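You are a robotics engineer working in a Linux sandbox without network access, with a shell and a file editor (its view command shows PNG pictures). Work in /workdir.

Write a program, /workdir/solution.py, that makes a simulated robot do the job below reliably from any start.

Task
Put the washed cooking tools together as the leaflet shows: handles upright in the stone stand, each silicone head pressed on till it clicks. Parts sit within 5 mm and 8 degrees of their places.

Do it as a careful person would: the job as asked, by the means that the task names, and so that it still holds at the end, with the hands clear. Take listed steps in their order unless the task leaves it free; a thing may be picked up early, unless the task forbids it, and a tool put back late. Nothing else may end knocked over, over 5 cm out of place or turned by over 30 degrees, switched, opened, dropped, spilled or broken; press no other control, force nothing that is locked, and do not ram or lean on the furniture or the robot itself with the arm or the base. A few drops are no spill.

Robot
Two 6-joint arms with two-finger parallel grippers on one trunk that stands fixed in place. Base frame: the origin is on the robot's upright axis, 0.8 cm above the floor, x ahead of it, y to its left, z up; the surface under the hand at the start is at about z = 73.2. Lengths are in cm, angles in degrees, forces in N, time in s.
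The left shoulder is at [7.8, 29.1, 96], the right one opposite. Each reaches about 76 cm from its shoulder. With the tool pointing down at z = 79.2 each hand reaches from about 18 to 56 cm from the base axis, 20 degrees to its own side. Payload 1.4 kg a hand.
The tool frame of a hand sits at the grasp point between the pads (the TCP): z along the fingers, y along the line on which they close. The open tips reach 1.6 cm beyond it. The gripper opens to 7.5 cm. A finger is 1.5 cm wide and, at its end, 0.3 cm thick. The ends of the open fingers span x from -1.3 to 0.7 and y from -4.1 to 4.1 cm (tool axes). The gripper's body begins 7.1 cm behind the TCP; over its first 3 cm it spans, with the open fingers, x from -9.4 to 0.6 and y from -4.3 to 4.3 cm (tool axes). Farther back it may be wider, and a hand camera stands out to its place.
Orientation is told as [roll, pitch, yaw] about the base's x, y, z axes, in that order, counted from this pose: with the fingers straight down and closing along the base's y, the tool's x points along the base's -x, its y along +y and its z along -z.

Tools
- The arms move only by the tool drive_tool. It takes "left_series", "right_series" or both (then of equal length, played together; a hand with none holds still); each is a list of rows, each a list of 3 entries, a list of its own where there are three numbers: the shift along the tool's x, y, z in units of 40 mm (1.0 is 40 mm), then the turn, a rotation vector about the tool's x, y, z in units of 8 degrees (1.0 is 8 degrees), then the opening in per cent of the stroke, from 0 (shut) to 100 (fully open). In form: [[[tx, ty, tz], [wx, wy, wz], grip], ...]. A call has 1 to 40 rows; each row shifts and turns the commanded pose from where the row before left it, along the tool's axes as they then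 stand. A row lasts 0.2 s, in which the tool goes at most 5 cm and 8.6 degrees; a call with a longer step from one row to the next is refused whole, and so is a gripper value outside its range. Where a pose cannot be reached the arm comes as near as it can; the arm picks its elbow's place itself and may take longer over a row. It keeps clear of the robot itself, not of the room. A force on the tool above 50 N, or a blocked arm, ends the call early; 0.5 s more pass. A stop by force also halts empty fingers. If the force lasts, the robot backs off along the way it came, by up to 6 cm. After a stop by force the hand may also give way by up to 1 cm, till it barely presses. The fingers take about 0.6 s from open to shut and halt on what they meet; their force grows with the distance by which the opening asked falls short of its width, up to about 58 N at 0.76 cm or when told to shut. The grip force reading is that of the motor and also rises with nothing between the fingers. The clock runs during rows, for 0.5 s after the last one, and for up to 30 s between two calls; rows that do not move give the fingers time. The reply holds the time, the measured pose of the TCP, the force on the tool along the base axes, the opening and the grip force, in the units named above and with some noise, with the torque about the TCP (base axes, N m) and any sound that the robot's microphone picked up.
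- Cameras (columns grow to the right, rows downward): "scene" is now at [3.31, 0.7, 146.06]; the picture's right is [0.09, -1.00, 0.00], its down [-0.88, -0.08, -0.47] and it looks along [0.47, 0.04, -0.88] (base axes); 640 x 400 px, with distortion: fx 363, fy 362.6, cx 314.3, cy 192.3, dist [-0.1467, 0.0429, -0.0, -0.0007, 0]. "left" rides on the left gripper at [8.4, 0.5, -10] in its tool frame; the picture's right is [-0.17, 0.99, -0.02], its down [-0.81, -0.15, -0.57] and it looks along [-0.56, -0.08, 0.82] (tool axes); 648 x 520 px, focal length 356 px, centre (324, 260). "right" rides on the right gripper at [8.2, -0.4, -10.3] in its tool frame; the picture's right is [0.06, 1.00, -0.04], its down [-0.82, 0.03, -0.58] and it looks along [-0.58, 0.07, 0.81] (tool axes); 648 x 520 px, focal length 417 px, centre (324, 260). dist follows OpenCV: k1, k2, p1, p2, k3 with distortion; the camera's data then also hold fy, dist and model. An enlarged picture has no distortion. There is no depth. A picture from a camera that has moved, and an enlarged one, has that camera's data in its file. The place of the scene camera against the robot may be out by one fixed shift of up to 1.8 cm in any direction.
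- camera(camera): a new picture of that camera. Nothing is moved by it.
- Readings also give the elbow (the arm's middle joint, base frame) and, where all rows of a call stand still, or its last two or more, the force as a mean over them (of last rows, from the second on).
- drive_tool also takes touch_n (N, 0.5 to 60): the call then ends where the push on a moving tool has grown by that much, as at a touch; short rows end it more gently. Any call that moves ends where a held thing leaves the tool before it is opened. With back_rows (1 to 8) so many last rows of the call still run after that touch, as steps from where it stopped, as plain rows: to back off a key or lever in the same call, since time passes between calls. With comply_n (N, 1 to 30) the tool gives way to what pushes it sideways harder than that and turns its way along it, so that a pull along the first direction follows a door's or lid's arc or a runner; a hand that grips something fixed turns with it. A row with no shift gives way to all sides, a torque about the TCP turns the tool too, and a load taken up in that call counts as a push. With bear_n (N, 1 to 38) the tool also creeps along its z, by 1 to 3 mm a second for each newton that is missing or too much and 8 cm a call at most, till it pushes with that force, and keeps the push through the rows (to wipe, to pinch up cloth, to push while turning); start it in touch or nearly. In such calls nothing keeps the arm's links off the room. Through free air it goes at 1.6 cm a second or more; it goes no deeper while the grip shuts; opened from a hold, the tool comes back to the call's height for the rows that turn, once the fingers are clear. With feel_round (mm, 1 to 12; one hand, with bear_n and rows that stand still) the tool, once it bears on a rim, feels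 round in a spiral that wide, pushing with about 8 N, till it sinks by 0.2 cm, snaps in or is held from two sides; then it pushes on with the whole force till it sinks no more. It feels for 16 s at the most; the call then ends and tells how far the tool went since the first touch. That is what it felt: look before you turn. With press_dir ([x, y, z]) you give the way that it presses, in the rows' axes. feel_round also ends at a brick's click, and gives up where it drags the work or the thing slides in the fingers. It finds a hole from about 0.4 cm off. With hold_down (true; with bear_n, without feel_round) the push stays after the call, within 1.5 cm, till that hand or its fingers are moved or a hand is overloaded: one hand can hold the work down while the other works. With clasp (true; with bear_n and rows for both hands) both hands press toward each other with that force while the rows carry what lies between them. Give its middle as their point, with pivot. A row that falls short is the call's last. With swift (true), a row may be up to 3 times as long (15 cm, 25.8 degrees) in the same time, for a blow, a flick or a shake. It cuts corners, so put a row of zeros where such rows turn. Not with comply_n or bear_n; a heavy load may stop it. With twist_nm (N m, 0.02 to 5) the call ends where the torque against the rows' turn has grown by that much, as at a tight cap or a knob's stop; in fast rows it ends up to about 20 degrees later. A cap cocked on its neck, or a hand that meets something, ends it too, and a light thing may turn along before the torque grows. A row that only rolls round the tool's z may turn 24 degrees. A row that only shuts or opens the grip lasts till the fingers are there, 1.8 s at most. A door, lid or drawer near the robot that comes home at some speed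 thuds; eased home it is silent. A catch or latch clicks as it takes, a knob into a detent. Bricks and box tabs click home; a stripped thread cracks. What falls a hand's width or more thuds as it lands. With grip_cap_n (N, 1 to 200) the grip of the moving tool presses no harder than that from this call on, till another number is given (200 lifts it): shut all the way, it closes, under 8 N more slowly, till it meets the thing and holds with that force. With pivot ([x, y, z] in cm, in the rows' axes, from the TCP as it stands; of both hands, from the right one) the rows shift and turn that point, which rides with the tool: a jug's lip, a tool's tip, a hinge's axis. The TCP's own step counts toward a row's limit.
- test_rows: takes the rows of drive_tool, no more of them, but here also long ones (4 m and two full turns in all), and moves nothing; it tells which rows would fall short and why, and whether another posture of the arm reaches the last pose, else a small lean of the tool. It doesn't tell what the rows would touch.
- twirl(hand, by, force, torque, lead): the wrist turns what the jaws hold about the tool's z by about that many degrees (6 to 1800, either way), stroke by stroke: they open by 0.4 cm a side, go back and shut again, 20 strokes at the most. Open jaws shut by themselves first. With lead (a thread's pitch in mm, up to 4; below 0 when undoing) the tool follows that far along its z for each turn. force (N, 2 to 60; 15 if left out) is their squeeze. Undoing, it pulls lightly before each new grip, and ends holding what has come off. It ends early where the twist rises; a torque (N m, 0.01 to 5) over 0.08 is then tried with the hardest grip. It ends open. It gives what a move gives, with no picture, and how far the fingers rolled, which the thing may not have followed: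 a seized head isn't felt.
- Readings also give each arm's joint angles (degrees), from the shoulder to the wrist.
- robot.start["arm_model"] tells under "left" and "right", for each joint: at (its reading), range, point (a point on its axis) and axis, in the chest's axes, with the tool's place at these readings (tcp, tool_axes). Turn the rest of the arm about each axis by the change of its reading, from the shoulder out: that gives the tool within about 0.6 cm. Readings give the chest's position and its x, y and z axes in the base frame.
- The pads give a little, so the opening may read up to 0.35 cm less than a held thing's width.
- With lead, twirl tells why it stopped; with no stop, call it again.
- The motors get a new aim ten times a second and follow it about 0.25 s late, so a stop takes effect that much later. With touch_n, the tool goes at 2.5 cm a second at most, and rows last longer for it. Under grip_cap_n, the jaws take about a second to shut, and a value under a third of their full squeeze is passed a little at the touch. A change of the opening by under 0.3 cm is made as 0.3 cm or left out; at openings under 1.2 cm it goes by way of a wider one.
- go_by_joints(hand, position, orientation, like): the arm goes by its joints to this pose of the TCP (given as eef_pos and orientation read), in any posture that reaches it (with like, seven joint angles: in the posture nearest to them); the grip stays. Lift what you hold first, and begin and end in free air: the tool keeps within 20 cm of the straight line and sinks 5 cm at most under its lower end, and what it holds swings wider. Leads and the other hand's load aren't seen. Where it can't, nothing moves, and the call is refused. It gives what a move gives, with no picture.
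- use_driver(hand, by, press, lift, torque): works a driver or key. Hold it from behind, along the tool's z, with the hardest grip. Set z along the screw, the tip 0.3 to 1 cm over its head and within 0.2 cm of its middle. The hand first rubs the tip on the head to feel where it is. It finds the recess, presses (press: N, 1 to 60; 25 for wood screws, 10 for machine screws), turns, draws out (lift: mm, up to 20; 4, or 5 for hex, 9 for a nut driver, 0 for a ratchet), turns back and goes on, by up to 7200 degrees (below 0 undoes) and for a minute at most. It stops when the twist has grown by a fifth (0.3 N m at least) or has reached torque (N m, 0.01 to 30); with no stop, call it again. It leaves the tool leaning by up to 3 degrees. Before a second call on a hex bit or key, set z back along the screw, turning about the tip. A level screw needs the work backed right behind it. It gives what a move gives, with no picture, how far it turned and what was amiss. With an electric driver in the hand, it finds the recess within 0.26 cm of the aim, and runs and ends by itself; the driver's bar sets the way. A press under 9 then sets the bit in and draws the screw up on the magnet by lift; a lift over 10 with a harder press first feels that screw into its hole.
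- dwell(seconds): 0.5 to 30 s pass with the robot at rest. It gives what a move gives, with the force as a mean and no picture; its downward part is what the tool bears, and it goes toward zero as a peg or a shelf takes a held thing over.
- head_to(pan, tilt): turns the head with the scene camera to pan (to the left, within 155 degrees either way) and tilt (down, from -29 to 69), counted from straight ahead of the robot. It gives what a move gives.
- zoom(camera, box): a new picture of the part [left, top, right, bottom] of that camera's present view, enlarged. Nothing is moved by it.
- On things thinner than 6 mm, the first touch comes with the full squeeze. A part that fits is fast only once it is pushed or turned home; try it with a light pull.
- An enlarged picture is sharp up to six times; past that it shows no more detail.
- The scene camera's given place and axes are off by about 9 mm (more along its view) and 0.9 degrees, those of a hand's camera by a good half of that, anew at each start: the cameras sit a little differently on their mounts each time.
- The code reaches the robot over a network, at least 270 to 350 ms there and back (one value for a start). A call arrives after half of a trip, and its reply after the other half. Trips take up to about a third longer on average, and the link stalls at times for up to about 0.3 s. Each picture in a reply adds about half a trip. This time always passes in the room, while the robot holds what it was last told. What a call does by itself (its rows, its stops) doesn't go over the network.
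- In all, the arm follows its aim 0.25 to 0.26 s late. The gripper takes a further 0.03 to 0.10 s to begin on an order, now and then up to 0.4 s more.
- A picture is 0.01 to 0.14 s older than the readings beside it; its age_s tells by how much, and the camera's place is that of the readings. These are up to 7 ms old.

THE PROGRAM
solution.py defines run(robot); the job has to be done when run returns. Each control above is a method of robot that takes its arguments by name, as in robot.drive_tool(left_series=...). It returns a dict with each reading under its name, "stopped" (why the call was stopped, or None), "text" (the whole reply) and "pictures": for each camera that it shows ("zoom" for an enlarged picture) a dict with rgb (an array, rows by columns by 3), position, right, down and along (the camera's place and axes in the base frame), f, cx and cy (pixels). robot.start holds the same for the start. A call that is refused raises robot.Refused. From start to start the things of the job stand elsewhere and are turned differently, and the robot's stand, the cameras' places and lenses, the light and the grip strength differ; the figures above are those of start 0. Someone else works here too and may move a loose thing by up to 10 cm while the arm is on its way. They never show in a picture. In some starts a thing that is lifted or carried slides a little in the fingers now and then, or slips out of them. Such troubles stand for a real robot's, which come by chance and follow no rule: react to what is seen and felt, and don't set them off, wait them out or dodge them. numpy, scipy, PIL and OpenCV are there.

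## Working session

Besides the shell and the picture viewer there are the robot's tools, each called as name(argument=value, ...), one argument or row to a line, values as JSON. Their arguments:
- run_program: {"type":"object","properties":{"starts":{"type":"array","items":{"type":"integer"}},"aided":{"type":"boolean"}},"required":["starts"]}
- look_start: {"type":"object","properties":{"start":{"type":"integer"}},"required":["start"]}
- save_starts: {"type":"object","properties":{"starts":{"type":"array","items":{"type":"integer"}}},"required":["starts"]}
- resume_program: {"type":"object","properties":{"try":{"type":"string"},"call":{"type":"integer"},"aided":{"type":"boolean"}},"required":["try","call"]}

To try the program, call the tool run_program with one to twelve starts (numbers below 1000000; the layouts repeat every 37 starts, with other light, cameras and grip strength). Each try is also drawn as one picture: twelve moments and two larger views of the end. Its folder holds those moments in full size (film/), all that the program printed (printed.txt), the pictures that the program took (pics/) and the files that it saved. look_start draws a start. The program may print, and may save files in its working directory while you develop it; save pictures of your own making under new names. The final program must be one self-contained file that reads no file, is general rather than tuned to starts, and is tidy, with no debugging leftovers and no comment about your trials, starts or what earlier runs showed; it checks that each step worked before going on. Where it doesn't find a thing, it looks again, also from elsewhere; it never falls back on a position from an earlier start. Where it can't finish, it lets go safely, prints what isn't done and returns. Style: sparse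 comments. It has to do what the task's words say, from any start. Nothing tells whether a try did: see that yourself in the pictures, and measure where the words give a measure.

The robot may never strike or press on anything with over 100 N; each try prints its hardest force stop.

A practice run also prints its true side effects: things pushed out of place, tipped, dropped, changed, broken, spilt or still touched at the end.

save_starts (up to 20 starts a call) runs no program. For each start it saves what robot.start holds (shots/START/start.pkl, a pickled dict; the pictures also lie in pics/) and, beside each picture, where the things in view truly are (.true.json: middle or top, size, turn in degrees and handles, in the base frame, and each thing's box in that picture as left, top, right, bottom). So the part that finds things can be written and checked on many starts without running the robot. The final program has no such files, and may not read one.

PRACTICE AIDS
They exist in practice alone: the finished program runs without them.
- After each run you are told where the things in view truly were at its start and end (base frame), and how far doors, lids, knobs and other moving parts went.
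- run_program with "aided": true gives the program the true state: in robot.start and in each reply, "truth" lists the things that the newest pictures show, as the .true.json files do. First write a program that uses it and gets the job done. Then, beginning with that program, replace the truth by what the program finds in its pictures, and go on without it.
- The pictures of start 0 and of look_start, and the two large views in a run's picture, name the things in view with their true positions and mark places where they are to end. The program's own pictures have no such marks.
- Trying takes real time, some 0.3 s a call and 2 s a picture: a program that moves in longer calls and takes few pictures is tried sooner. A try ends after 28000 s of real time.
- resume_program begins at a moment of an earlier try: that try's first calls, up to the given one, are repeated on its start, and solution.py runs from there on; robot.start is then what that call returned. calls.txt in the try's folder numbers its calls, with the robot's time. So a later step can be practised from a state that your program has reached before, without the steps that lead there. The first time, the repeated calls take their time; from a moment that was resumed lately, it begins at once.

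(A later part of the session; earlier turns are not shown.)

```bash
cd /workdir && cat src/scout.py
```

```text
from route import *

# ---- Keeping track of things ----

TILES = [(46, 2), (43, 40), (43, -34)]
XS, YS = range(26, 75, 12), range(-54, 67, 12)


class Scout:
    def __init__(self, rig):
        self.rig, self.world, self.moved = rig, rig.world, []

    def middle(self, name):
        return self.world.place(name)[:3, 3]

    def tour(self, hand, targets, count, floor=13.0):
        """Pictures of some points by a hand's camera, from unlike sides and in unlike postures."""
        world, stops = self.world, []

        def cost(q, lines):
            fresh = np.min([norm(unit(lines) - side).clip(0, 0.8) + 0.02 * norm((q - p) * SWING).clip(0, 55)
                            for p, side in stops] + [np.full(len(q), 2.0)], 0)
            way = norm((q - world.joints[hand]) * SWING)
            return 0.04 * norm(lines) + 3 * (unit(lines)[:, 2] + 0.72).clip(0) + 0.013 * way - fresh

        views = []
        for _ in range(count):
            q = viewpoint(world, hand, targets, 24, cost, floor)
            if q is not None:
                self.rig.travel(hand, q, floor)
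                stops.append((q, unit(targets.mean(0) - self.rig.lens(hand)[:3, 3])))
                views.append(self.rig.look(hand))
        return views

    def glance(self, ahead=0):
        return [view for x, y in TILES for view in self.rig.looks(["scene"], (x + ahead, y, TABLE_GUESS + 2), 20)]

    def overviews(self):
        """Sets of pictures of the whole table: from the head, from the hands, from the head turned another way."""
        for pan, tilt, ahead in ((4, 53, 0), (-4, 48, 12)):
            self.rig.park(floor=13)
            self.rig.turn_head(pan, tilt)
            yield self.glance(ahead)
            for hand, side in SIDE.items():
                self.rig.park(floor=13)
                places = grid([45 + ahead], [8 * side, 36 * side], TABLE_GUESS + 8)
                yield [view for place in places for view in self.tour(hand, place[None], 1, 20)]

    def close_ups(self, points, count):
        hand = min(SIDE, key=lambda hand: 20 * bool(self.world.held(hand)) - SIDE[hand] * points[:, 1].mean())
        self.rig.park(OTHER[hand], floor=13)
        return self.tour(hand, points, count)

    def find_stand(self, *at_hand):
        world = self.world
        for views in itertools.chain(at_hand, self.overviews()):
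            if "stand" in world.holder:
                old = world.place("stand")
                places = grid(old[0, 3] + [-6, 6], old[1, 3] + [-6, 6], old[2, 3])
                turns, cm = turn(UP, np.arange(-60, 61, 3)) @ old[:3, :3], [0.8, 0.8, 0.05]
                guesses = distinct(scan(world, views, "stand", turns, places, 8), 8)
            else:
                guesses, cm = [T for view in views for T in stand_guesses(world, view)], 1.5
            found = best_fit(world, views, "stand", guesses, cm, [0.05, 0.05, 2], 0.55)
            if found and measure(world, views, "stand", 0.55):
                return views
        raise Trouble("the stand is not in sight")

    def find_leaflet(self):
        """Gives a picture that shows the leaflet, if there is one."""
        for side in (0, 20, -20):
            view = self.rig.look("scene", self.middle("stand") + [27, side, 9], 32)
            if view and spot_leaflet(self.world, view) and measure(self.world, [view], "leaflet", 0.45):
                return view
        return None

    def find_parts(self, names):
        world = self.world
        for views in self.overviews():
            for name in names:
                world.forget(name)
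            for _, alike in itertools.groupby(names, lambda name: SHAPES[name].colour):
                spot_parts(world, views, list(alike), XS, YS)
            rough = [name for name in names if name in world.holder]
            while rough:
                group = [name for name in rough if norm(self.middle(name) - self.middle(rough[0])) < 25]
                rough, points = [name for name in rough if name not in group], np.array([self.middle(n) for n in group])
                close = views + self.close_ups(points, 3)
                for name in group:
                    pin_down(world, close, name)
                if "board" not in world.holder and sum(name in HEADS and name in world.holder for name in group) > 1:
                    spot_board(world, close, points.mean(0))
            names = [name for name in names if name not in world.holder]
            if not names:
                return

    def survey(self):
        """Finds everything, learns the arms' errors on the stand, and gives what the leaflet says."""
        world, rig = self.world, self.rig
        for hand in SIDE:
            measure(world, [rig.plain[hand]], hand, 0.5)
        balance_white(world, self.find_stand()[0])
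        leaflet = self.find_leaflet() or next(filter(None, (self.find_leaflet() for _ in self.overviews())), None)
        if not leaflet:
            raise Trouble("the leaflet is not in sight")
        plan = read_leaflet(world, leaflet)
        for hand in SIDE:
            for view in self.tour(hand, apply(world.place("stand"), SHAPES["stand"].holes), 5):
                if measure(world, [view], "stand", 0.55):
                    balance_white(world, view)
            rig.park(hand, floor=13)
        self.find_parts(PARTS)
        return plan

    def catch_up(self):
        """Checks all that is not in a hand, and finds again what is not at its place."""
        world, views = self.world, self.glance() + self.rig.looks(["scene"], self.middle("stand") + 8 * UP, 20)
        if "stand" in self.moved or not self.confirm(views, "stand"):
            views = self.find_stand(views)
        missed = [name for name in PARTS
                  if name in world.lying() and (name in self.moved or not self.confirm(views, name))]
        self.moved = []
        for name in missed:
            if not (world.holder.get(name) and self.confirm(self.close_ups(self.middle(name)[None], 2), name, 1, 0.5)):
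                world.forget(name)
        lost = [name for name in PARTS if name not in world.holder]
        if lost:
            self.find_parts(lost)

    def miss(self, *names):
        self.moved += names
        raise Trouble("not where it was: " + ", ".join(names))

    def loosen(self, name, amount=1.0):
        """Allows for what a thing may have done since it was last seen: slide, rock in its seat or slip in the hand."""
        world = self.world
        if world.holder[name] in SIDE:
            covariance = spread([0.25, 0.02, 0.25], [0.5, 3, 0.5], inv(world.value[name]))
        elif world.holder[name]:
            covariance = spread(0.02, 0.7, shift(foot(world, name)))
        else:
            covariance = spread(0.15, 1.5) if name in PARTS else spread([0.2, 0.2, 0], [0, 0, 0.8])
        world.blur(name, covariance * amount ** 2)
        if world.holder[name] in HANDLES:
            self.loosen(world.holder[name], amount)

    def confirm(self, views, name, amount=0.3, least=0.65):
        """Measures a thing again; false if it should show in the views and does not."""
        for more, needed in ((amount, 0.8), (1.5, 0.75), (4, least)):
            before = self.world.P.copy()
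            self.loosen(name, more)
            fit = fair_fit(self.world, views, name)
            if fit.quality >= needed:
                fit.accept()
                return True
            self.world.P = before
            if fit.count < 45:
                return True
        return False

    def review(self, views, point, radius):
        """Checks the things that lie free near a point."""
        world = self.world
        near = [name for name, holder in world.holder.items()
                if not holder and box_gaps(np.append(point, radius)[None], world.boxes([name]))[0] < 0]
        gone = [name for name in near if not self.confirm(views, name, least=0.62)]
        if "board" in gone:
            spot_board(world, views, self.middle("board"))
        if "leaflet" in gone:
            self.find_leaflet()
        if set(gone) - {"board", "leaflet"}:
            self.miss(*gone)

    def watch(self, hand, targets, across, shun=None):
        """Brings a hand's camera to see some points from the side, square to a direction."""
        def cost(q, lines):
            way = norm((q - self.world.joints[hand]) * SWING)
            steep = (-unit(lines)[:, 2] - 0.55).clip(0)
            return 0.035 * norm(lines) + 1.5 * (unit(lines) @ unit(across)) ** 2 + 2.5 * steep + 0.002 * way

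        q = viewpoint(self.world, hand, targets, 20, cost, shun=shun)
        if q is not None:
            self.rig.travel(hand, q)

    def check_hold(self, name, amount=1.0, point=None):
        """Measures a part in the hand with all three cameras, and gives their pictures."""
        world, rig = self.world, self.rig
        hand, point = world.holder[name], self.middle(name) if point is None else point
        views = [rig.look(hand)] + rig.looks(["scene", OTHER[hand]], point, 12)
        if not self.confirm(views, name, amount, 0.7):
            self.search_hand(name)
            raise Trouble(f"{name} has slid in the fingers")
        return views

    def search_hand(self, name):
        world, rig = self.world, self.rig
        hand, held = world.holder[name], world.value[name]
        T, closing = world.place(hand), abs(held[1, :3])
        guesses = [pose(turn(LEFT, angle)) @ held @ shift(UP * slide)
                   for angle in range(-90, 91, 15) for slide in (-1.5, 0, 1.5)]
        rig.park(OTHER[hand])
        for across in (T[:3, 2], T[:3, 0]):
            self.watch(OTHER[hand], np.array([self.middle(name), T[:3, 3] + 2 * T[:3, 2]]), across)
            views = [rig.look(OTHER[hand]), rig.look(hand)] + rig.looks(["scene"], T[:3, 3], 16)
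            if self.confirm(views, name, 1, 0.75):
                return
            if best_fit(world, views, name, guesses, 0.7 - 0.5 * closing, 3 + 5 * closing, 0.55, hand):
                world.put(name, world.value[name], 0.1, 1, hand)
                if self.confirm(views, name):
                    return
                world.put(name, held, 0.1, 2, hand)
```

```bash
cd /workdir && cat src/route.py
```

```text
from find import *

# ---- Choosing grasps and hand-overs ----

BACK_OFF = 6.5
SWAP_COST = 2.0
MOST_STRAIN = 19.5
PAD = (-0.15, 0, 0.55)
# Where a part may be held: closing axis, distance from its axis, height from its lower end, cost.
HEAD_HOLDS = [(AHEAD, 0, 0.85, 0.0), (LEFT, 0, 1.2, 0.1), (LEFT, 0, 5.7, 0.5), (LEFT, 0, 6.7, 0.5), (LEFT, 0, 7.7, 0.8)]
BLADE_HOLDS = HEAD_HOLDS + [(LEFT, aside, height, 2.2) for aside in (-1.6, 1.6) for height in (5.7, 8.1)]
HOLDS = {"handle": [(axis, 0, height, 0.0) for axis in (AHEAD, LEFT) for height in (3, 6, 9, 12, 14.6)],
         "pink": BLADE_HOLDS + [(AHEAD, 0, 6.0, 1.6)],
         "green": BLADE_HOLDS,
         "yellow": HEAD_HOLDS + [(AHEAD, 0, 4.7, 0.3), (AHEAD, 0, 6.0, 0.5), (AHEAD, 0, 7.3, 1.1)],
         "blue": HEAD_HOLDS + [(AHEAD, 0, 3.9, 0.2), (AHEAD, 0, 6.4, 0.6), (AHEAD, 0, 7.4, 0.8)]}
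# Degrees by which the hand may come askew to a lying part, about its length and about the vertical.
SKEWS = sorted(itertools.product((0, 8, -8, 17, -17, 28, -28), (0, 15, -15, 28, -28, 40, -40)), key=norm)


def padded(spheres):
    """The gripper with room to spare, more of it away from the fingertips."""
    return spheres + np.outer(np.clip(0.17 - 0.08 * spheres[:, 2], 0, 1), [0, 0, 0, 1])


class Grasp:
    """A tool pose in a part's frame, with the width that it grips and the opening that it needs on entry."""

    def __init__(self, world, name, T, cost=0.0, entry=None):
        self.pose, self.cost, self.entry = T, cost, T if entry is None else entry
        x, y, z = np.moveaxis(apply(inv([self.pose, self.entry]), SHAPES[name].skin * world.scale), -1, 0)
        back, spare = np.interp(-z, -FINGER[:, 0], FINGER[:, 2], right=-9.4), np.array([[0], [0.6]])
        inside = (z < 1.3 + spare) & (x < 0.7 + spare) & (x > back - spare)
        self.width, passing = 2 * (abs(y) * inside).max(1)
        at_pads = 2 * (abs(y) * (np.hypot(x, z - 0.6) < 1.1))[0].max()
        caught = (np.outer([2, -2], y[1]) * inside[1] * (z[1] < 1.25)).max(1).min()
        self.opening, self.back_off = min(STROKE, passing + 1.5), min(BACK_OFF, 3.4 - (z * inside).min())
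        self.sound = (self.width < min(at_pads + 0.15, caught / 0.7) and passing < STROKE - 0.8
                      and not ((z < -5.5) & (x < 2)).any())
        self.open, self.shut = world.gripper("left", self.opening), world.gripper("left", self.width)
        self.swept = carry(T @ shift(np.outer([0, 2.5, 5], -UP)), self.open).reshape(-1, 4)

    def suits(self, other, gap):
        return all(sphere_gap(a.swept[:n], carry(b.pose, b.shut)) > gap
                   for n in (len(self.open), None) for a, b in ((self, other), (other, self)))


def foot(world, name):
    return -UP * SHAPES[name].length / 2 * world.scale


def overlap(world, name):
    return (HOLE_DEPTH if name in HANDLES else TENON) * world.scale


class Router:
    """Finds the cheapest way for a part from where it is to its seat, with up to two hand-overs."""

    def __init__(self, world, name, seat, ease=0.0, tried=()):
        self.world, self.name, self.ease, self.tried = world, name, ease, tried
        self.seats = seat @ pose(turn(UP, [0, 180]))
        ground = apply(world.place(name), SHAPES[name].vertices * world.scale)[:, 2].min() - world.table
        floor = ground if name in HANDLES and not world.holder[name] else min(ground, 0)
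        self.boxes = surroundings(world, [name], floor)
        self.body = SHAPES[name].spheres * world.scale
        self.grasps = [g for g in (Grasp(world, name, T, cost) for T, _, cost in zip(*self.holds())) if g.sound]
        places = RANDOM.uniform((29, -16, world.table + 12), (50, 16, world.table + 38), (5000, 3))
        self.spots = pose(Rotation.random(len(places), RANDOM).as_matrix(), places)
        self.spot_costs = 0.025 * (places[:, 2] - world.table - 12) + 0.06 * (38 - places[:, 0]).clip(0)
        self.ending, self.room, self.onward = map(functools.cache, (self.ending, self.room, self.onward))

    def holds(self, shallow=0.0):
        """Tool poses in the part's frame, the points that they grip, and their costs, which rise with each try."""
        choices = itertools.product(HOLDS[SHAPES[self.name].colour], range(-180, 180, 15), ([1], [-1]))
        axes, asides, heights, costs, leans, flips = map(np.array, zip(*((*hold, *rest) for hold, *rest in choices)))
        ways = turn(axes, leans) @ -UP
        spots = (np.outer(asides, AHEAD) + np.outer(heights, UP)) * self.world.scale + foot(self.world, self.name)
        R = np.stack([np.cross(flips * axes, ways), flips * axes, ways], -1)
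        poses = pose(R, spots - R @ [-0.3 + 0.55 * shallow, 0, 0.3 + shallow])
        tries = sum(norm(np.column_stack(apart(poses, T)) / [1.5, 20]) < 1 for T in self.tried)
        return poses, spots, costs + 2 * tries

    def tightness(self, hand, *legs):
        """Cost of coming near the joints' limits and near things, over legs of tool poses, each with its opening."""
        joints = [self.world.reach(hand, poses) for poses, _ in legs]
        room = min(leeway(q).min() for q in joints) + 3 * self.ease

        def gap(first):
            return min(Space(self.world, hand, self.boxes, padded(self.world.gripper(hand, opening))[first:],
                             alone=True).gap(q).min() for q, (_, opening) in zip(joints, legs))

        if room < 5 or gap(0) < -0.25 * self.ease:
            return np.inf
        return 5 / room + 1.5 / (gap(2 * len(FINGER_SPHERES)) + 0.8)

    def ending(self, hand, grasp):
        return min(self.seating(hand, grasp, seat) for seat in self.seats)

    def seating(self, hand, grasp, seat):
        """Cost of setting the part into its seat with this hand and grasp."""
        T = seat @ grasp.pose
        q = self.world.reach(hand, T)
        if leeway(q) < 0:
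            return np.inf
        give = lead(hand, q, (0, 0, 0)) * (self.name in HEADS)
        buckles = self.name in HEADS and norm(apply(grasp.pose, PAD)[:2]) > 0.8 + 0.25 * self.ease
        if buckles or leeway(q + (32 - 10 * self.ease) * give) < 0:
            return np.inf
        down = shift(np.outer(np.linspace(0, overlap(self.world, self.name) + 2.5, 4), UP)) @ T
        away = T @ shift(np.outer(np.linspace(0, grasp.back_off, 4), -UP))
        lever = norm((T[:3, 2] * 20 + T[:3, 0] * 4.4)[:2])
        weakness = ramp(abs(give).max() / MOST_STRAIN, 1 / 26, 1 / 18)
        return (1.5 * grasp.cost + lever / 20 + 3 * weakness + ramp(T[2, 0], -0.2, 0.6)
                + self.tightness(hand, (down, grasp.width), (away, grasp.opening)))

    def retaking(self, hand, grasp):
        """Cost of gripping the part as it stands on its base, to press it once more."""
        cost = self.seating(hand, grasp, self.seats[0])
        coming = self.world.place(self.name) @ grasp.pose @ shift(np.outer([0, 1, 3, BACK_OFF], -UP))
        return cost + min(self.tightness(hand, (coming, grasp.opening)), 20) if np.isfinite(cost) else cost

    def room(self, hand, grasp):
        return leeway(self.world.reach(hand, self.spots @ grasp.pose))

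    def meeting(self, hand, given, taken):
        """Cost and pose of the part for passing it from this hand to the other."""
        room = np.minimum(self.room(hand, given), self.room(OTHER[hand], taken)) + 3 * self.ease
        costs = self.spot_costs + 10 / room.clip(0.1)
        order = [i for i in np.argsort(costs)[:48] if room[i] > 9]
        for batch in (order[first:first + 8] for first in range(0, len(order), 8)):
            fine, arms = box_gaps(carry(self.spots[batch], self.body), self.boxes).min(1) > 4, []
            for side, grasp in ((hand, given), (OTHER[hand], taken)):
                q = self.world.reach(side, self.spots[batch] @ grasp.pose @ shift([[[0, 0, 0]], [-UP * BACK_OFF]]))
                arms.append(self.world.spheres(side, q, self.world.gripper(side)[2 * len(FINGER_SPHERES):]))
                fine &= (leeway(q) > 5).all(0) & (Space(self.world, side, self.boxes, self.world.gripper(side),
                                                       alone=True).gap(q) > 3 - self.ease).all(0)
            for a, b in (arms, arms[::-1]):
                fine &= (sphere_gap(a, b[0]) > 2.5).all(0)
            if fine.any():
                return costs[batch[fine.argmax()]], self.spots[batch[fine.argmax()]]
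        return np.inf, None

    def onward(self, hand, grasp, swaps):
        """Cost from this grasp on, and the next hand-over (pose of the part, other grasp) if there is one."""
        best = self.ending(hand, grasp), None
        if swaps:
            hopes = [self.ending(OTHER[hand], g) if swaps == 1 else g.cost + SWAP_COST + 3 for g in self.grasps]
            for hope, taken in sorted(zip(hopes, self.grasps), key=lambda entry: entry[0]):
                if SWAP_COST + 0.8 + hope >= best[0]:
                    break
                if grasp.suits(taken, 1.3 - 0.5 * self.ease):
                    cost, spot = self.meeting(hand, grasp, taken)
                    if swaps > 1 and spot is not None:
                        hope = taken.cost + self.onward(OTHER[hand], taken, 1)[0]
                    if SWAP_COST + cost + hope < best[0]:
                        best = SWAP_COST + cost + hope, (spot, taken)
        return best

    def picks(self, skew):
        """Ways to take the part up: cost, hand, grasp."""
        lying, found = self.world.place(self.name), {}
        askew = pose(turn(lying[2, :3], skew[1]) @ turn(UP, skew[0]))
        for shallow in (0, 0.2, 0.4, 0.55, 0.7, 0.85):
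            aligned, spots, costs = self.holds(shallow)
            entries = shift(spots) @ askew @ shift(-spots) @ aligned
            poses = lying @ entries
            for hand in SIDE:
                for n in np.flatnonzero((leeway(self.world.reach(hand, poses)) > 2) & (poses[:, 2, 2] < 0)):
                    grasp = (hand, n) not in found and Grasp(self.world, self.name, aligned[n], costs[n], entries[n])
                    if grasp and grasp.sound:
                        coming = poses[n] @ shift(np.outer([0, 1, 3, BACK_OFF], -UP))
                        lifting = shift(np.outer([0, 3, 6], UP)) @ poses[n]
                        cost = self.tightness(hand, (coming, grasp.opening), (lifting, grasp.width))
                        if np.isfinite(cost):
                            found[hand, n] = cost + 0.8 * grasp.cost + 2.5 * shallow ** 3, hand, grasp
        return sorted(found.values(), key=lambda pick: pick[0])

    def resting(self, hand, grasp, shun):
        """A tool pose at which the part is as low and flat as can be over a free piece of the table."""
        spots = pose(self.spots[:, :3, :3], self.spots[:, :3, 3] * [1, 3, 0] + [3, 0, self.world.table + 0.4])
        spots[:, 2, 3] -= (spots[:, 2, :3] @ SHAPES[self.name].vertices.T).min(1) * self.world.scale
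        spots = spots[leeway(self.world.reach(hand, spots @ grasp.pose)) > 10]
        things = joined(self.world.boxes(self.world.lying()), shun)
        for spot in spots[np.argsort(spots[:, 2, 3] - 3 * abs(spots[:, 2, 1]) + 0.05 * abs(spots[:, 0, 3] - 40))]:
            T = spot @ grasp.pose
            way = np.array([T, shift(UP * 6) @ T, T @ shift(-UP * BACK_OFF)])
            if box_gaps(carry(spot, self.body), things).min() > 5 and self.tightness(hand, (way, grasp.opening)) < 9:
                return T
        raise Trouble(f"no room to lay {self.name} down")

    def raking(self):
        """Hand, tool pose on the part and stroke that swing one of its ends toward free room."""
        world, shape, options = self.world, SHAPES[self.name], []
        lying, things = world.place(self.name), world.boxes(name for name in world.lying() if name != self.name)
        for z, side in itertools.product(np.array([-1, 1]) * (shape.length / 2 - 1), (-1, 1)):
            way, end = side * unit(np.cross(UP, lying[:3, 2])), apply(lying, UP * z * world.scale)
            tip = end + way * ((ring(z, *shape.section(z)) @ lying[:3, :3].T @ way).min() * world.scale - 0.2)
            stop = end + 5 * way
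            worth = min(box_gaps(np.append(stop, 0)[None], things)[0], 6) - 0.2 * abs(stop[0] - 42)
            upright = np.column_stack([np.cross(UP, way), way, -UP])
            for hand, lean, tilt, flip in itertools.product(SIDE, (10, 22, 34), range(-45, 46, 15), (0, 180)):
                T = pose(upright @ turn(AHEAD, lean) @ turn(LEFT, tilt) @ turn(UP, flip), tip) @ shift(-UP * 1.2)
                path = np.array([T @ shift(-UP * BACK_OFF), T, shift(5 * way) @ T])
                if leeway(world.reach(hand, path)).min() > 3:
                    options.append((self.tightness(hand, (path, 0)) + lean / 30 - worth, hand, inv(lying) @ T, 5 * way))
        cost, *best = min(options, key=lambda option: option[0], default=[np.inf])
        if lying[2, 2] > 0.7 or not np.isfinite(cost):
            raise Trouble(f"{self.name} is out of reach")
        return best

    def first_grasp(self):
        """Cost, hand and grasp with which the cheapest route begins."""
        for skew in SKEWS if self.world.place(self.name)[2, 2] < 0.7 else SKEWS[:1]:
            picks = self.picks(skew)
            for swaps in (1, 2):
                routes = []
                for cost, hand, grasp in picks:
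                    rest = self.onward(hand, grasp, swaps if len(routes) < 12 // swaps ** 2 else 0)[0]
                    routes += [(cost + rest + norm(skew) / 20, hand, grasp)] * bool(np.isfinite(rest))
                if routes:
                    return min(routes, key=lambda route: route[0])
        return None
```

```bash
cd /workdir && cat src/job.py
```

```text
from scout import *

# ---- The job ----

HOVER = 2.5
SEATED = 0.35
PLUMB = np.radians(1.7)
EMPTY = 0.04
FIRM_PUSH, HARDEST_PUSH = 13.0, 38.0
PATIENCE = 10


class Job:
    def __init__(self, robot):
        self.world = World(robot.start)
        self.rig = Rig(robot, self.world)
        self.scout = Scout(self.rig)
        self.steps = self.row = self.grasp = self.first_places = None
        self.hole, self.clicked, self.baulks, self.tried = {}, set(), [], {name: [] for name in PARTS}

    def base(self, name):
        return next((handle for handle in HANDLES if name in HEADS and self.hole[handle] == self.hole[name]), "stand")

    def socket(self, name):
        """The seated part's pose on its base."""
        top = SHAPES["stand"].holes[self.hole[name]] if name in HANDLES else UP * SHAPES[HANDLES[0]].length / 2
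        return shift(top * self.world.scale - foot(self.world, name) - UP * overlap(self.world, name))

    def seat(self, name):
        return self.world.place(self.base(name)) @ self.socket(name)

    def offset(self, name):
        """Where the part's lower end is, from its seated place."""
        end = foot(self.world, name)
        return apply(inv(self.seat(name)) @ self.world.place(name), end) - end

    def fitted(self, name):
        if name in HEADS and name not in self.clicked:
            return False
        return self.world.holder.get(name) == self.base(name) and self.offset(name)[2] < SEATED

    def undone(self, name):
        """Whether a part is not fitted or, once all are, is the head of a tool that leans in its hole."""
        if name in HEADS and all(map(self.fitted, PARTS)):
            return norm(self.world.value[self.base(name)][:2, 2]) > PLUMB
        return not self.fitted(name)

    def router(self, name, ease, world=None):
        return Router(world or self.world, name, self.seat(name), ease, self.tried[name][:-1])

    def route(self, name, world=None):
        """Cost, hand and grasp for taking a part up: to its seat or, failing that, to a better place on the table."""
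        for ease in (0, 1, 1.4):
            router = self.router(name, ease, world)
            route = router.first_grasp()
            if route:
                return route[0] + 3 * ease, *route[1:]
        return next(((50, hand, grasp) for _, hand, grasp in router.picks(SKEWS[0])), (60, None, None))

    def actual_grasp(self, name):
        return Grasp(self.world, name, inv(self.world.value[name]), self.grasp.cost)

    def take(self, hand, name, grasp, check):
        """Closes in on a part, checking it on the way, and grips it."""
        world, rig = self.world, self.rig

        def behind(cm):
            return world.place(name) @ grasp.entry @ shift(-UP * cm)

        self.tried[name].append(grasp.pose)
        rig.travel(hand, world.reach(hand, behind(BACK_OFF)))
        rig.grip[hand] = grasp.opening
        for here, there, stages in ((BACK_OFF, 2.5, 1), (2.5, 0, 4)):
            check()
            if apart(world.place(hand), behind(here))[0] > 0.45:
                rig.glide(hand, behind(here))
            rig.settle(hand, behind(there), within=0.12 + 0.1 * there, stages=stages)
        if apart(world.place(hand), behind(0))[0] > 0.8:
            rig.glide(hand, behind(BACK_OFF))
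            raise Trouble(f"the fingers met something short of {name}")
        for opening in (grasp.width + 0.4, 0):
            with contextlib.suppress(Trouble):
                rig.fingers(hand, opening)
        if not max(0.62 * grasp.width - 0.4, EMPTY) < world.opening[hand] < grasp.width + 0.6:
            self.release(hand, grasp)
            raise Trouble(f"the grip on {name} did not take")
        world.put(name, inv(grasp.pose), [0.1, 0.05, 0.1], 2 + apart(grasp.pose, grasp.entry)[1] / 8, hand, grasp.pose)
        self.grasp, world.gripped[hand] = grasp, grasp.width

    def release(self, hand, grasp):
        self.rig.fingers(hand, grasp.opening)
        self.rig.glide(hand, self.world.place(hand) @ shift(-UP * grasp.back_off))

    def pick(self, name):
        world, rig, scout = self.world, self.rig, self.scout
        middle = scout.middle(name)
        rig.park()
        scout.review(rig.looks(["scene"], middle, 20), middle, 18)
        _, hand, grasp = self.route(name)
        if not grasp:
            scout.moved.append(name)
            self.baulks.append(name)
            if self.baulks.count(name) > 1:
                self.rake(name)
            raise Trouble(f"no way to take {name} to its seat")
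        rig.fingers(hand, grasp.opening)
        self.take(hand, name, grasp,
                  lambda: scout.review([rig.look(hand)] + rig.looks(["scene"], middle, 14), middle, 3))
        rig.glide(hand, shift(UP * 6) @ world.place(hand))
        scout.check_hold(name)

    def rake(self, name):
        """Pulls a hemmed-in part into the open with the shut fingertips."""
        world, rig = self.world, self.rig
        hand, T, stroke = self.router(name, 2).raking()
        rig.fingers(hand, 0)
        rig.travel(hand, world.reach(hand, world.place(name) @ T @ shift(-UP * BACK_OFF)))
        self.scout.review([rig.look(hand)], self.scout.middle(name), 3)
        rig.glide(hand, world.place(name) @ T @ shift(-UP * 3))
        rig.settle(hand, world.place(name) @ T, stages=5)
        rig.settle(hand, shift(stroke) @ world.place(hand), within=1, stages=2)

    def pass_on(self, name):
        """Hands the part over if its route asks for that; tells whether it did."""
        world, rig = self.world, self.rig
        giver, given = world.holder[name], self.actual_grasp(name)
        for ease, swaps in ((0, 1), (0.7, 1), (0, 2), (1, 2), (1.4, 2)):
            cost, swap = self.router(name, ease).onward(giver, given, swaps)
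            if np.isfinite(cost):
                break
        else:
            self.put_down(name)
            raise Trouble(f"{name} could not be brought to its seat as it was held")
        if swap:
            taker, (spot, taken) = OTHER[giver], swap
            rig.park(taker)
            rig.travel(giver, world.reach(giver, spot @ given.pose))
            rig.fingers(taker, taken.opening)
            self.take(taker, name, taken, lambda: self.scout.check_hold(name))
            self.release(giver, given)
            self.scout.check_hold(name)
        return bool(swap)

    def put_down(self, name):
        world, rig = self.world, self.rig
        hand, grasp = world.holder[name], self.actual_grasp(name)
        rig.park(OTHER[hand])
        T = self.router(name, 0).resting(hand, grasp, self.first_places)
        rig.travel(hand, world.reach(hand, shift(UP * 6) @ T))
        rig.settle(hand, T, stages=9)
        world.hand_to(name, None)
        self.scout.moved.append(name)
        self.release(hand, grasp)

    def observe(self, name, amount):
        """Measures a held part against its base."""
        entry = apply(self.seat(name), foot(self.world, name) + UP * overlap(self.world, name))
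        views = self.scout.check_hold(name, amount, entry + UP)
        if not self.scout.confirm(views, "stand", amount, 0.55):
            self.scout.miss("stand")
        if name in HEADS:
            self.scout.confirm(views, self.base(name), amount)
        self.note(name)
        return self.offset(name)

    def enter(self, name):
        """Lines the held part up over its seat and leads it a little way in."""
        world, rig, scout = self.world, self.rig, self.scout
        hand, depth, end = world.holder[name], overlap(world, name), foot(world, name)
        rig.park(OTHER[hand])
        scout.review(rig.looks(["scene"], scout.middle("stand") + 5 * AHEAD, 24), self.seat(name)[:3, 3], 25)
        router, grasp = self.router(name, 1.5), self.actual_grasp(name)
        facing = inv(self.seat(name)) @ min(router.seats, key=lambda seat: router.seating(hand, grasp, seat))
        play, lead_in = (0.16, 1.35) if name in HANDLES else (0.07, 0.85)

        def above(height):
            return self.seat(name) @ shift(UP * (depth + height)) @ facing @ inv(world.value[name])

        rig.travel(hand, world.reach(hand, above(HOVER)))
        entry = apply(self.seat(name), end + UP * depth)
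        sweep = world.reach(hand, np.array([above(HOVER), above(-depth), above(-depth) @ shift(-UP * BACK_OFF)]))
        shun = world.spheres(hand, sweep, world.gripper(hand)).reshape(-1, 4)
        targets = entry + np.outer([-1.5, 0, 1, 2.5] if name in HEADS else [0.1, 1, 3], UP)
        scout.watch(OTHER[hand], targets, (entry - rig.lens(hand)[:3, 3]) * [1, 1, 0], shun)
        for _ in range(3):
            self.observe(name, 1)
            if not np.isfinite(self.router(name, 1.5).seating(hand, self.actual_grasp(name), self.seat(name) @ facing)):
                raise Trouble(f"{name} has slid in the fingers")
            for _ in range(4):
                rig.settle(hand, above(0.5), apply(world.value[name], end), 0.15)
                before = self.offset(name)
                doubt = world.doubt(name, self.base(name), entry)
                if norm(doubt) > 0.8 * play:
                    scout.watch(OTHER[hand], targets, doubt, shun)
                news = self.observe(name, 0.15) - before
                if norm(news) < 2 * play and norm(world.doubt(name, self.base(name), entry)) < 0.8 * play:
                    break
            wanted, point = rig.readings(hand, above(0.2)), apply(world.value[name], end)
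            for _ in range(6):
                if norm(rig.astray(hand, wanted, point)[0] * [1, 1, 0.4]) > play:
                    rig.steer(hand, wanted, point)
            for _ in range(12):
                if rig.astray(hand, wanted, point)[0][2] < lead_in and rig.strain(hand) < 1.5 * TOUCHING:
                    rig.steer(hand, wanted, point, down=0.22)
            if self.observe(name, 1)[2] < depth - 0.47 * lead_in and norm(self.offset(name)[:2]) < 0.6:
                return
            rig.glide(hand, shift(UP * (lead_in + 0.65)) @ world.place(hand))
        raise Trouble(f"{name} did not go in")

    def press(self, name):
        """Takes an entered part straight down, a head until it clicks, and lets go of it."""
        world, rig = self.world, self.rig
        hand, point, left = world.holder[name], apply(world.value[name], foot(world, name)), self.offset(name)[2]
        start, snaps, push = world.joints[hand], rig.snaps, 0.0
        count, newtons, lowest = (45, 1.3, left + 1.3) if name in HEADS else (6, 0.5, left - 0.15)
        try:
            if name in HANDLES:
                rig.glide(hand, shift(UP * (0.1 - left)) @ world.place(hand), 0.2)
            for _ in range(count):
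                gone, push = rig.astray(hand, start, point)[0], rig.reply[hand + "_contact_force"][2]
                enough = FIRM_PUSH if rig.snaps > snaps or name in self.clicked else HARDEST_PUSH
                if push > enough or rig.strain(hand) > MOST_STRAIN or gone[2] > lowest or norm(gone[:2]) > 1:
                    break
                rig.steer(hand, start, point, down=0.05, newtons=newtons)
        finally:
            sunk = rig.astray(hand, start, point)[0][2]
            with contextlib.suppress(Trouble):
                rig.relax(hand)
                self.stand_up(name)
            if rig.snaps > snaps:
                self.clicked.add(name)
            self.let_go(name, 0 if name in self.clicked else left - sunk)
        if push > HARDEST_PUSH - 10 and self.offset(name)[2] < 0.15:
            self.clicked.add(name)

    def stand_up(self, name):
        """Swings the held tool about its butt until it is plumb."""
        world, hand = self.world, self.world.holder[name]
        butt = apply(world.place("stand"), (SHAPES["stand"].holes[self.hole[name]] - UP * HOLE_DEPTH) * world.scale)
        gripped = apply(world.place(name), UP * inv(world.value[name])[2, 3])
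        swing = np.cross(unit(gripped - butt), UP)
        if norm(swing) > PLUMB / 2:
            self.rig.settle(hand, nudge(np.r_[butt, swing]) @ shift(-butt) @ world.place(hand), within=0.2)

    def let_go(self, name, height):
        """Leaves a part on its base, about so far short of home, and measures it there."""
        world, rig, scout = self.world, self.rig, self.scout
        hand, base, grasp = world.holder[name], self.base(name), self.actual_grasp(name)
        world.put(name, self.socket(name) @ shift(UP * np.clip(height, 0, overlap(world, name))),
                  [0.03, 0.03, 0.2 if name in self.clicked else 0.6], 0.5, base, shift(foot(world, name)))
        self.release(hand, grasp)
        views = [rig.look(hand)] + rig.looks(["scene", OTHER[hand]], scout.middle(name) - 3 * UP, 14)
        for thing in dict.fromkeys(("stand", base, name)):
            if not scout.confirm(views, thing, 1, 0.55):
                scout.miss(thing)
        self.note(name)

    def grip_again(self, name):
        """Takes hold of a part that leans or sits short of home."""
        rig, scout, router = self.rig, self.scout, self.router(name, 0.5)
        hand, grasp = min(itertools.product(SIDE, router.grasps), key=lambda option: router.retaking(*option))
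        if not np.isfinite(router.retaking(hand, grasp)):
            scout.moved.append(name)
            raise Trouble(f"{name} is out of reach")
        rig.park()
        rig.fingers(hand, grasp.opening)
        self.take(hand, name, grasp, lambda: scout.confirm([rig.look(hand)], name) or scout.miss(name))
        if name not in self.clicked:
            with contextlib.suppress(Trouble):
                scout.watch(OTHER[hand], scout.middle(name) + np.outer([-5, -3, 0], UP), UP)
                self.observe(name, 1)

    def note(self, name):
        pass

    def withdraw(self):
        """Gets the hands out of whatever they were at."""
        world, rig = self.world, self.rig
        for hand in sorted(SIDE, key=lambda hand: bool(world.held(hand))):
            name = world.held(hand)
            if name:
                rig.fingers(hand, 0)
                if world.opening[hand] < EMPTY and (abs(self.offset(name)) < [1, 1, overlap(world, name) + 1]).all():
                    self.let_go(name, 1.8 * (name in HEADS))
                elif world.opening[hand] < EMPTY:
                    world.forget(name)
            way = way_out(world, hand)
            if way is not None:
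                with contextlib.suppress(Trouble):
                    rig.glide(hand, way)

    def fit(self, name):
        world = self.world
        for other in filter(None, map(world.held, SIDE)):
            if other != name:
                self.put_down(other)
                raise Trouble(f"{name} has to come before {other}")
        if name not in world.holder:
            raise Trouble(f"{name} is not in sight")
        if world.holder[name] == self.base(name):
            self.grip_again(name)
        else:
            self.clicked.discard(name)
            if not world.holder[name]:
                self.pick(name)
            if all(self.pass_on(name) for _ in range(4)):
                raise Trouble(f"no good hold on {name} yet")
            self.enter(name)
        self.press(name)
        if self.undone(name):
            raise Trouble(f"{name} is not home yet")

    def row_cost(self, row):
        """What it costs to fit the heads in this order along the stand."""
        trial, total = copy.deepcopy(self.world), 0.0
        self.hole.update(zip(row, range(4)))
        for name in self.steps:
            if name in trial.holder:
                total += self.route(name, trial)[0]
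                trial.put(name, self.seat(name), 0.1, 0.1)
        return total

    def next_part(self):
        """The handles first, from the far end of the stand; then the heads in the leaflet's order."""
        holder, along = self.world.holder, self.world.place("stand")[:3, 0]
        standing = [name for name in HANDLES if holder.get(name) == "stand"]
        loose = [name for name in HANDLES if name not in standing]
        if loose and all(map(self.fitted, standing)):
            hole = max(set(range(4)) - {self.hole[name] for name in standing}, key=lambda n: n * along[0])
            self.hole.update(dict.fromkeys(loose, hole))
            seen = [name for name in loose if name in holder]
            return min(seen, key=lambda name: 0 if holder[name] else self.route(name)[0], default=loose[0])
        if not loose and self.row[0] not in self.hole:
            if self.row_cost(self.row[::-1]) < self.row_cost(self.row) + 2 * along[1]:
                self.hole.update(zip(self.row[::-1], range(4)))
        return next(filter(self.undone, (*standing, *self.steps)), None)

    def work(self):
        """Fits part after part; after a setback it gets clear, looks at everything again and goes on from there."""
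        setbacks, most = 0, 0
        while setbacks < PATIENCE:
            try:
                self.withdraw()
                if self.steps:
                    self.scout.catch_up()
                else:
                    self.steps, self.row = self.scout.survey()
                    self.first_places = self.world.boxes(self.world.lying())
                while name := self.next_part():
                    self.fit(name)
                    if sum(map(self.fitted, PARTS)) > most:
                        setbacks, most = 0, most + 1
                self.rig.park()
                self.scout.catch_up()
                if not self.next_part():
                    return
            except Exception as trouble:
                print("Setback:", trouble)
            setbacks += 1

    def finish(self):
        """Lays down what is still held, clears the hands and tells how far the job got."""
        for _ in range(3):
                self.withdraw()
                for name in filter(None, map(self.world.held, SIDE)):
                    self.put_down(name)
                self.rig.park()
                break
        undone = [name for name in PARTS if self.undone(name)]
        print("Not fitted: " + ", ".join(undone) if undone else "All four tools are put together.")


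def run(robot):
    job = Job(robot)
    job.work()
    job.finish()
```

```bash
cd /workdir && cat dev/c1.py dev/c2.py dev/ed.py dev/snap.sh; ls -la view/*.pkl
```

```text
"""replay a run; pickle the inputs of each pin_down, and log the lying parts' heights at each accept"""
import sys,pickle,os,copy
own='/workdir/old/v'+sys.argv[1][:3];sys.path[:0]=[own]
import job,scout,find,wrap,numpy as np
from job import *
p0=scout.pin_down;cases=[]
def pd(world,views,name):
    w=copy.deepcopy(world);p0(world,views,name);cases.append((w,views,name,world.place(name) if name in world.holder else None))
scout.pin_down=pd
A=Fit.accept
def acc(fit):
    A(fit);w=fit.world;n=fit.name
    if n in PARTS and not w.holder[n]: T=w.place(n);print('G',sys.argv[1],n.replace(' ',''),'%.2f'%(apply(T,SHAPES[n].vertices*w.scale)[:,2].min()-w.table),'%.2f'%fit.quality,len(fit.sights))
Fit.accept=acc
d='/workdir/view/rp_'+sys.argv[1];os.makedirs(d,exist_ok=True)
wrap.go(None,d,f'/workdir/runs/{sys.argv[1]}/log.pkl',None,False)
pickle.dump(cases,open(f'/workdir/view/pd_{sys.argv[1]}.pkl','wb'))
import sys,pickle,copy
sys.path[:0]=['/workdir/src','/workdir/dev']
import find
from job import *
F=find.Fit
def f(w,v,n):
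    fit=F(w,v,n);T=w.value[n];U=T@nudge(fit.gain[w.index[n]]@fit.d)
    print('   ',T[:3,3].round(1),T[:3,2].round(2),'roll %.1f'%T[2,0],'->',U[:3,3].round(1),U[:3,2].round(2),'roll %.2f'%U[2,0],'q %.2f S %.0f'%(fit.quality,fit.surprise),np.round(fit.qualities,2));return fit
find.Fit=f
for w,views,name,T in pickle.load(open(f'view/pd_{sys.argv[1]}.pkl','rb')):
    print(name,w.place(name)[:3,3].round(1),w.place(name)[:3,2].round(2),'table %.1f'%w.table);find.pin_down(w,views,name)
def sub(path,a,b):
    path='/workdir/'+path;s=open(path).read();assert s.count(a)==1,(path,a,s.count(a));open(path,'w').write(s.replace(a,b))
def cut(path,a,b,new):
    path='/workdir/'+path;s=open(path).read();i=s.index(a);j=s.index(b,i) if b else len(s);open(path,'w').write(s[:i]+new+s[j:])
#!/bin/bash
# freeze src+dev for the next run, so that edits do not disturb it and replays stay possible
d=/workdir/old/v$1; rm -rf $d; mkdir -p $d; cp /workdir/src/*.py $d/
for f in wrap harness dbg mock1 mont; do sed "s#'/workdir/src','/workdir/dev'#'$d'#" /workdir/dev/$f.py > $d/$f.py; done
printf "import sys;sys.path[:0]=['$d']\nimport wrap\ndef run(robot): wrap.go(robot,pics=True)\n" > /workdir/solution.py
-rw-r--r-- 1 agent agent  42664233 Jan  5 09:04 view/board_017_start1.pkl
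-rw-r--r-- 1 agent agent 366395756 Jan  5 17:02 view/pd_021_start15.pkl
-rw-r--r-- 1 agent agent 307162931 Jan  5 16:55 view/pd_021_start18.pkl
-rw-r--r-- 1 agent agent 798448039 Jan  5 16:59 view/pd_022_start15.pkl
-rw-r--r-- 1 agent agent 579772864 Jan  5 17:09 view/pd_022_start19.pkl
-rw-r--r-- 1 agent agent 238369470 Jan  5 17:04 view/pd_022_start41.pkl
-rw-r--r-- 1 agent agent 281044925 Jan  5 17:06 view/pd_022_start42.pkl
-rw-r--r-- 1 agent agent 323720347 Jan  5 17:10 view/pd_022_start43.pkl
-rw-r--r-- 1 agent agent 526496206 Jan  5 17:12 view/pd_022_start44.pkl
-rw-r--r-- 1 agent agent 323720349 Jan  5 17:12 view/pd_022_start45.pkl
-rw-r--r-- 1 agent agent 110343233 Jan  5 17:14 view/pd_025_start20.pkl
-rw-r--r-- 1 agent agent 110343232 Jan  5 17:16 view/pd_025_start25.pkl
-rw-r--r-- 1 agent agent 193573831 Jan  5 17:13 view/pd_026_start58.pkl
-rw-r--r-- 1 agent agent 234129001 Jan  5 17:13 view/pd_026_start61.pkl
-rw-r--r-- 1 agent agent 195694073 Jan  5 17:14 view/pd_027_start85.pkl
-rw-r--r-- 1 agent agent    131294 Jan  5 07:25 view/st_016_start0_531.pkl
-rw-r--r-- 1 agent agent    131294 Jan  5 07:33 view/st_016_start0_535.pkl
-rw-r--r-- 1 agent agent    131218 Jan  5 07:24 view/st_016_start0_536.pkl
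-rw-r--r-- 1 agent agent    131295 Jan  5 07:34 view/st_016_start1_541.pkl
-rw-r--r-- 1 agent agent    117436 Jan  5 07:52 view/st_016_start1_60.pkl
-rw-r--r-- 1 agent agent    131296 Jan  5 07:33 view/st_016_start3_600.pkl
-rw-r--r-- 1 agent agent    131281 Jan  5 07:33 view/st_016_start4_503.pkl
-rw-r--r-- 1 agent agent    131388 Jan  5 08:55 view/st_017_start0_2000.pkl
-rw-r--r-- 1 agent agent    131555 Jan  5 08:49 view/st_017_start0_501.pkl
-rw-r--r-- 1 agent agent    131556 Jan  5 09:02 view/st_017_start1_2000.pkl
-rw-r--r-- 1 agent agent    131556 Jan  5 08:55 view/st_017_start2_2000.pkl
-rw-r--r-- 1 agent agent    131556 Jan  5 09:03 view/st_017_start3_2000.pkl
-rw-r--r-- 1 agent agent    131555 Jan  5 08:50 view/st_017_start3_584.pkl
-rw-r--r-- 1 agent agent    132326 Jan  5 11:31 view/st_021_start15_151.pkl
-rw-r--r-- 1 agent agent    132361 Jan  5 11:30 view/st_021_start40_566.pkl
-rw-r--r-- 1 agent agent    132516 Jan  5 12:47 view/st_022_start19_831.pkl
-rw-r--r-- 1 agent agent    132361 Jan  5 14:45 view/st_024_start47_684.pkl
-rw-r--r-- 1 agent agent    132513 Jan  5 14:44 view/st_024_start52_266.pkl
-rw-r--r-- 1 agent agent    132443 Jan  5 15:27 view/st_025_start25_727.pkl
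```

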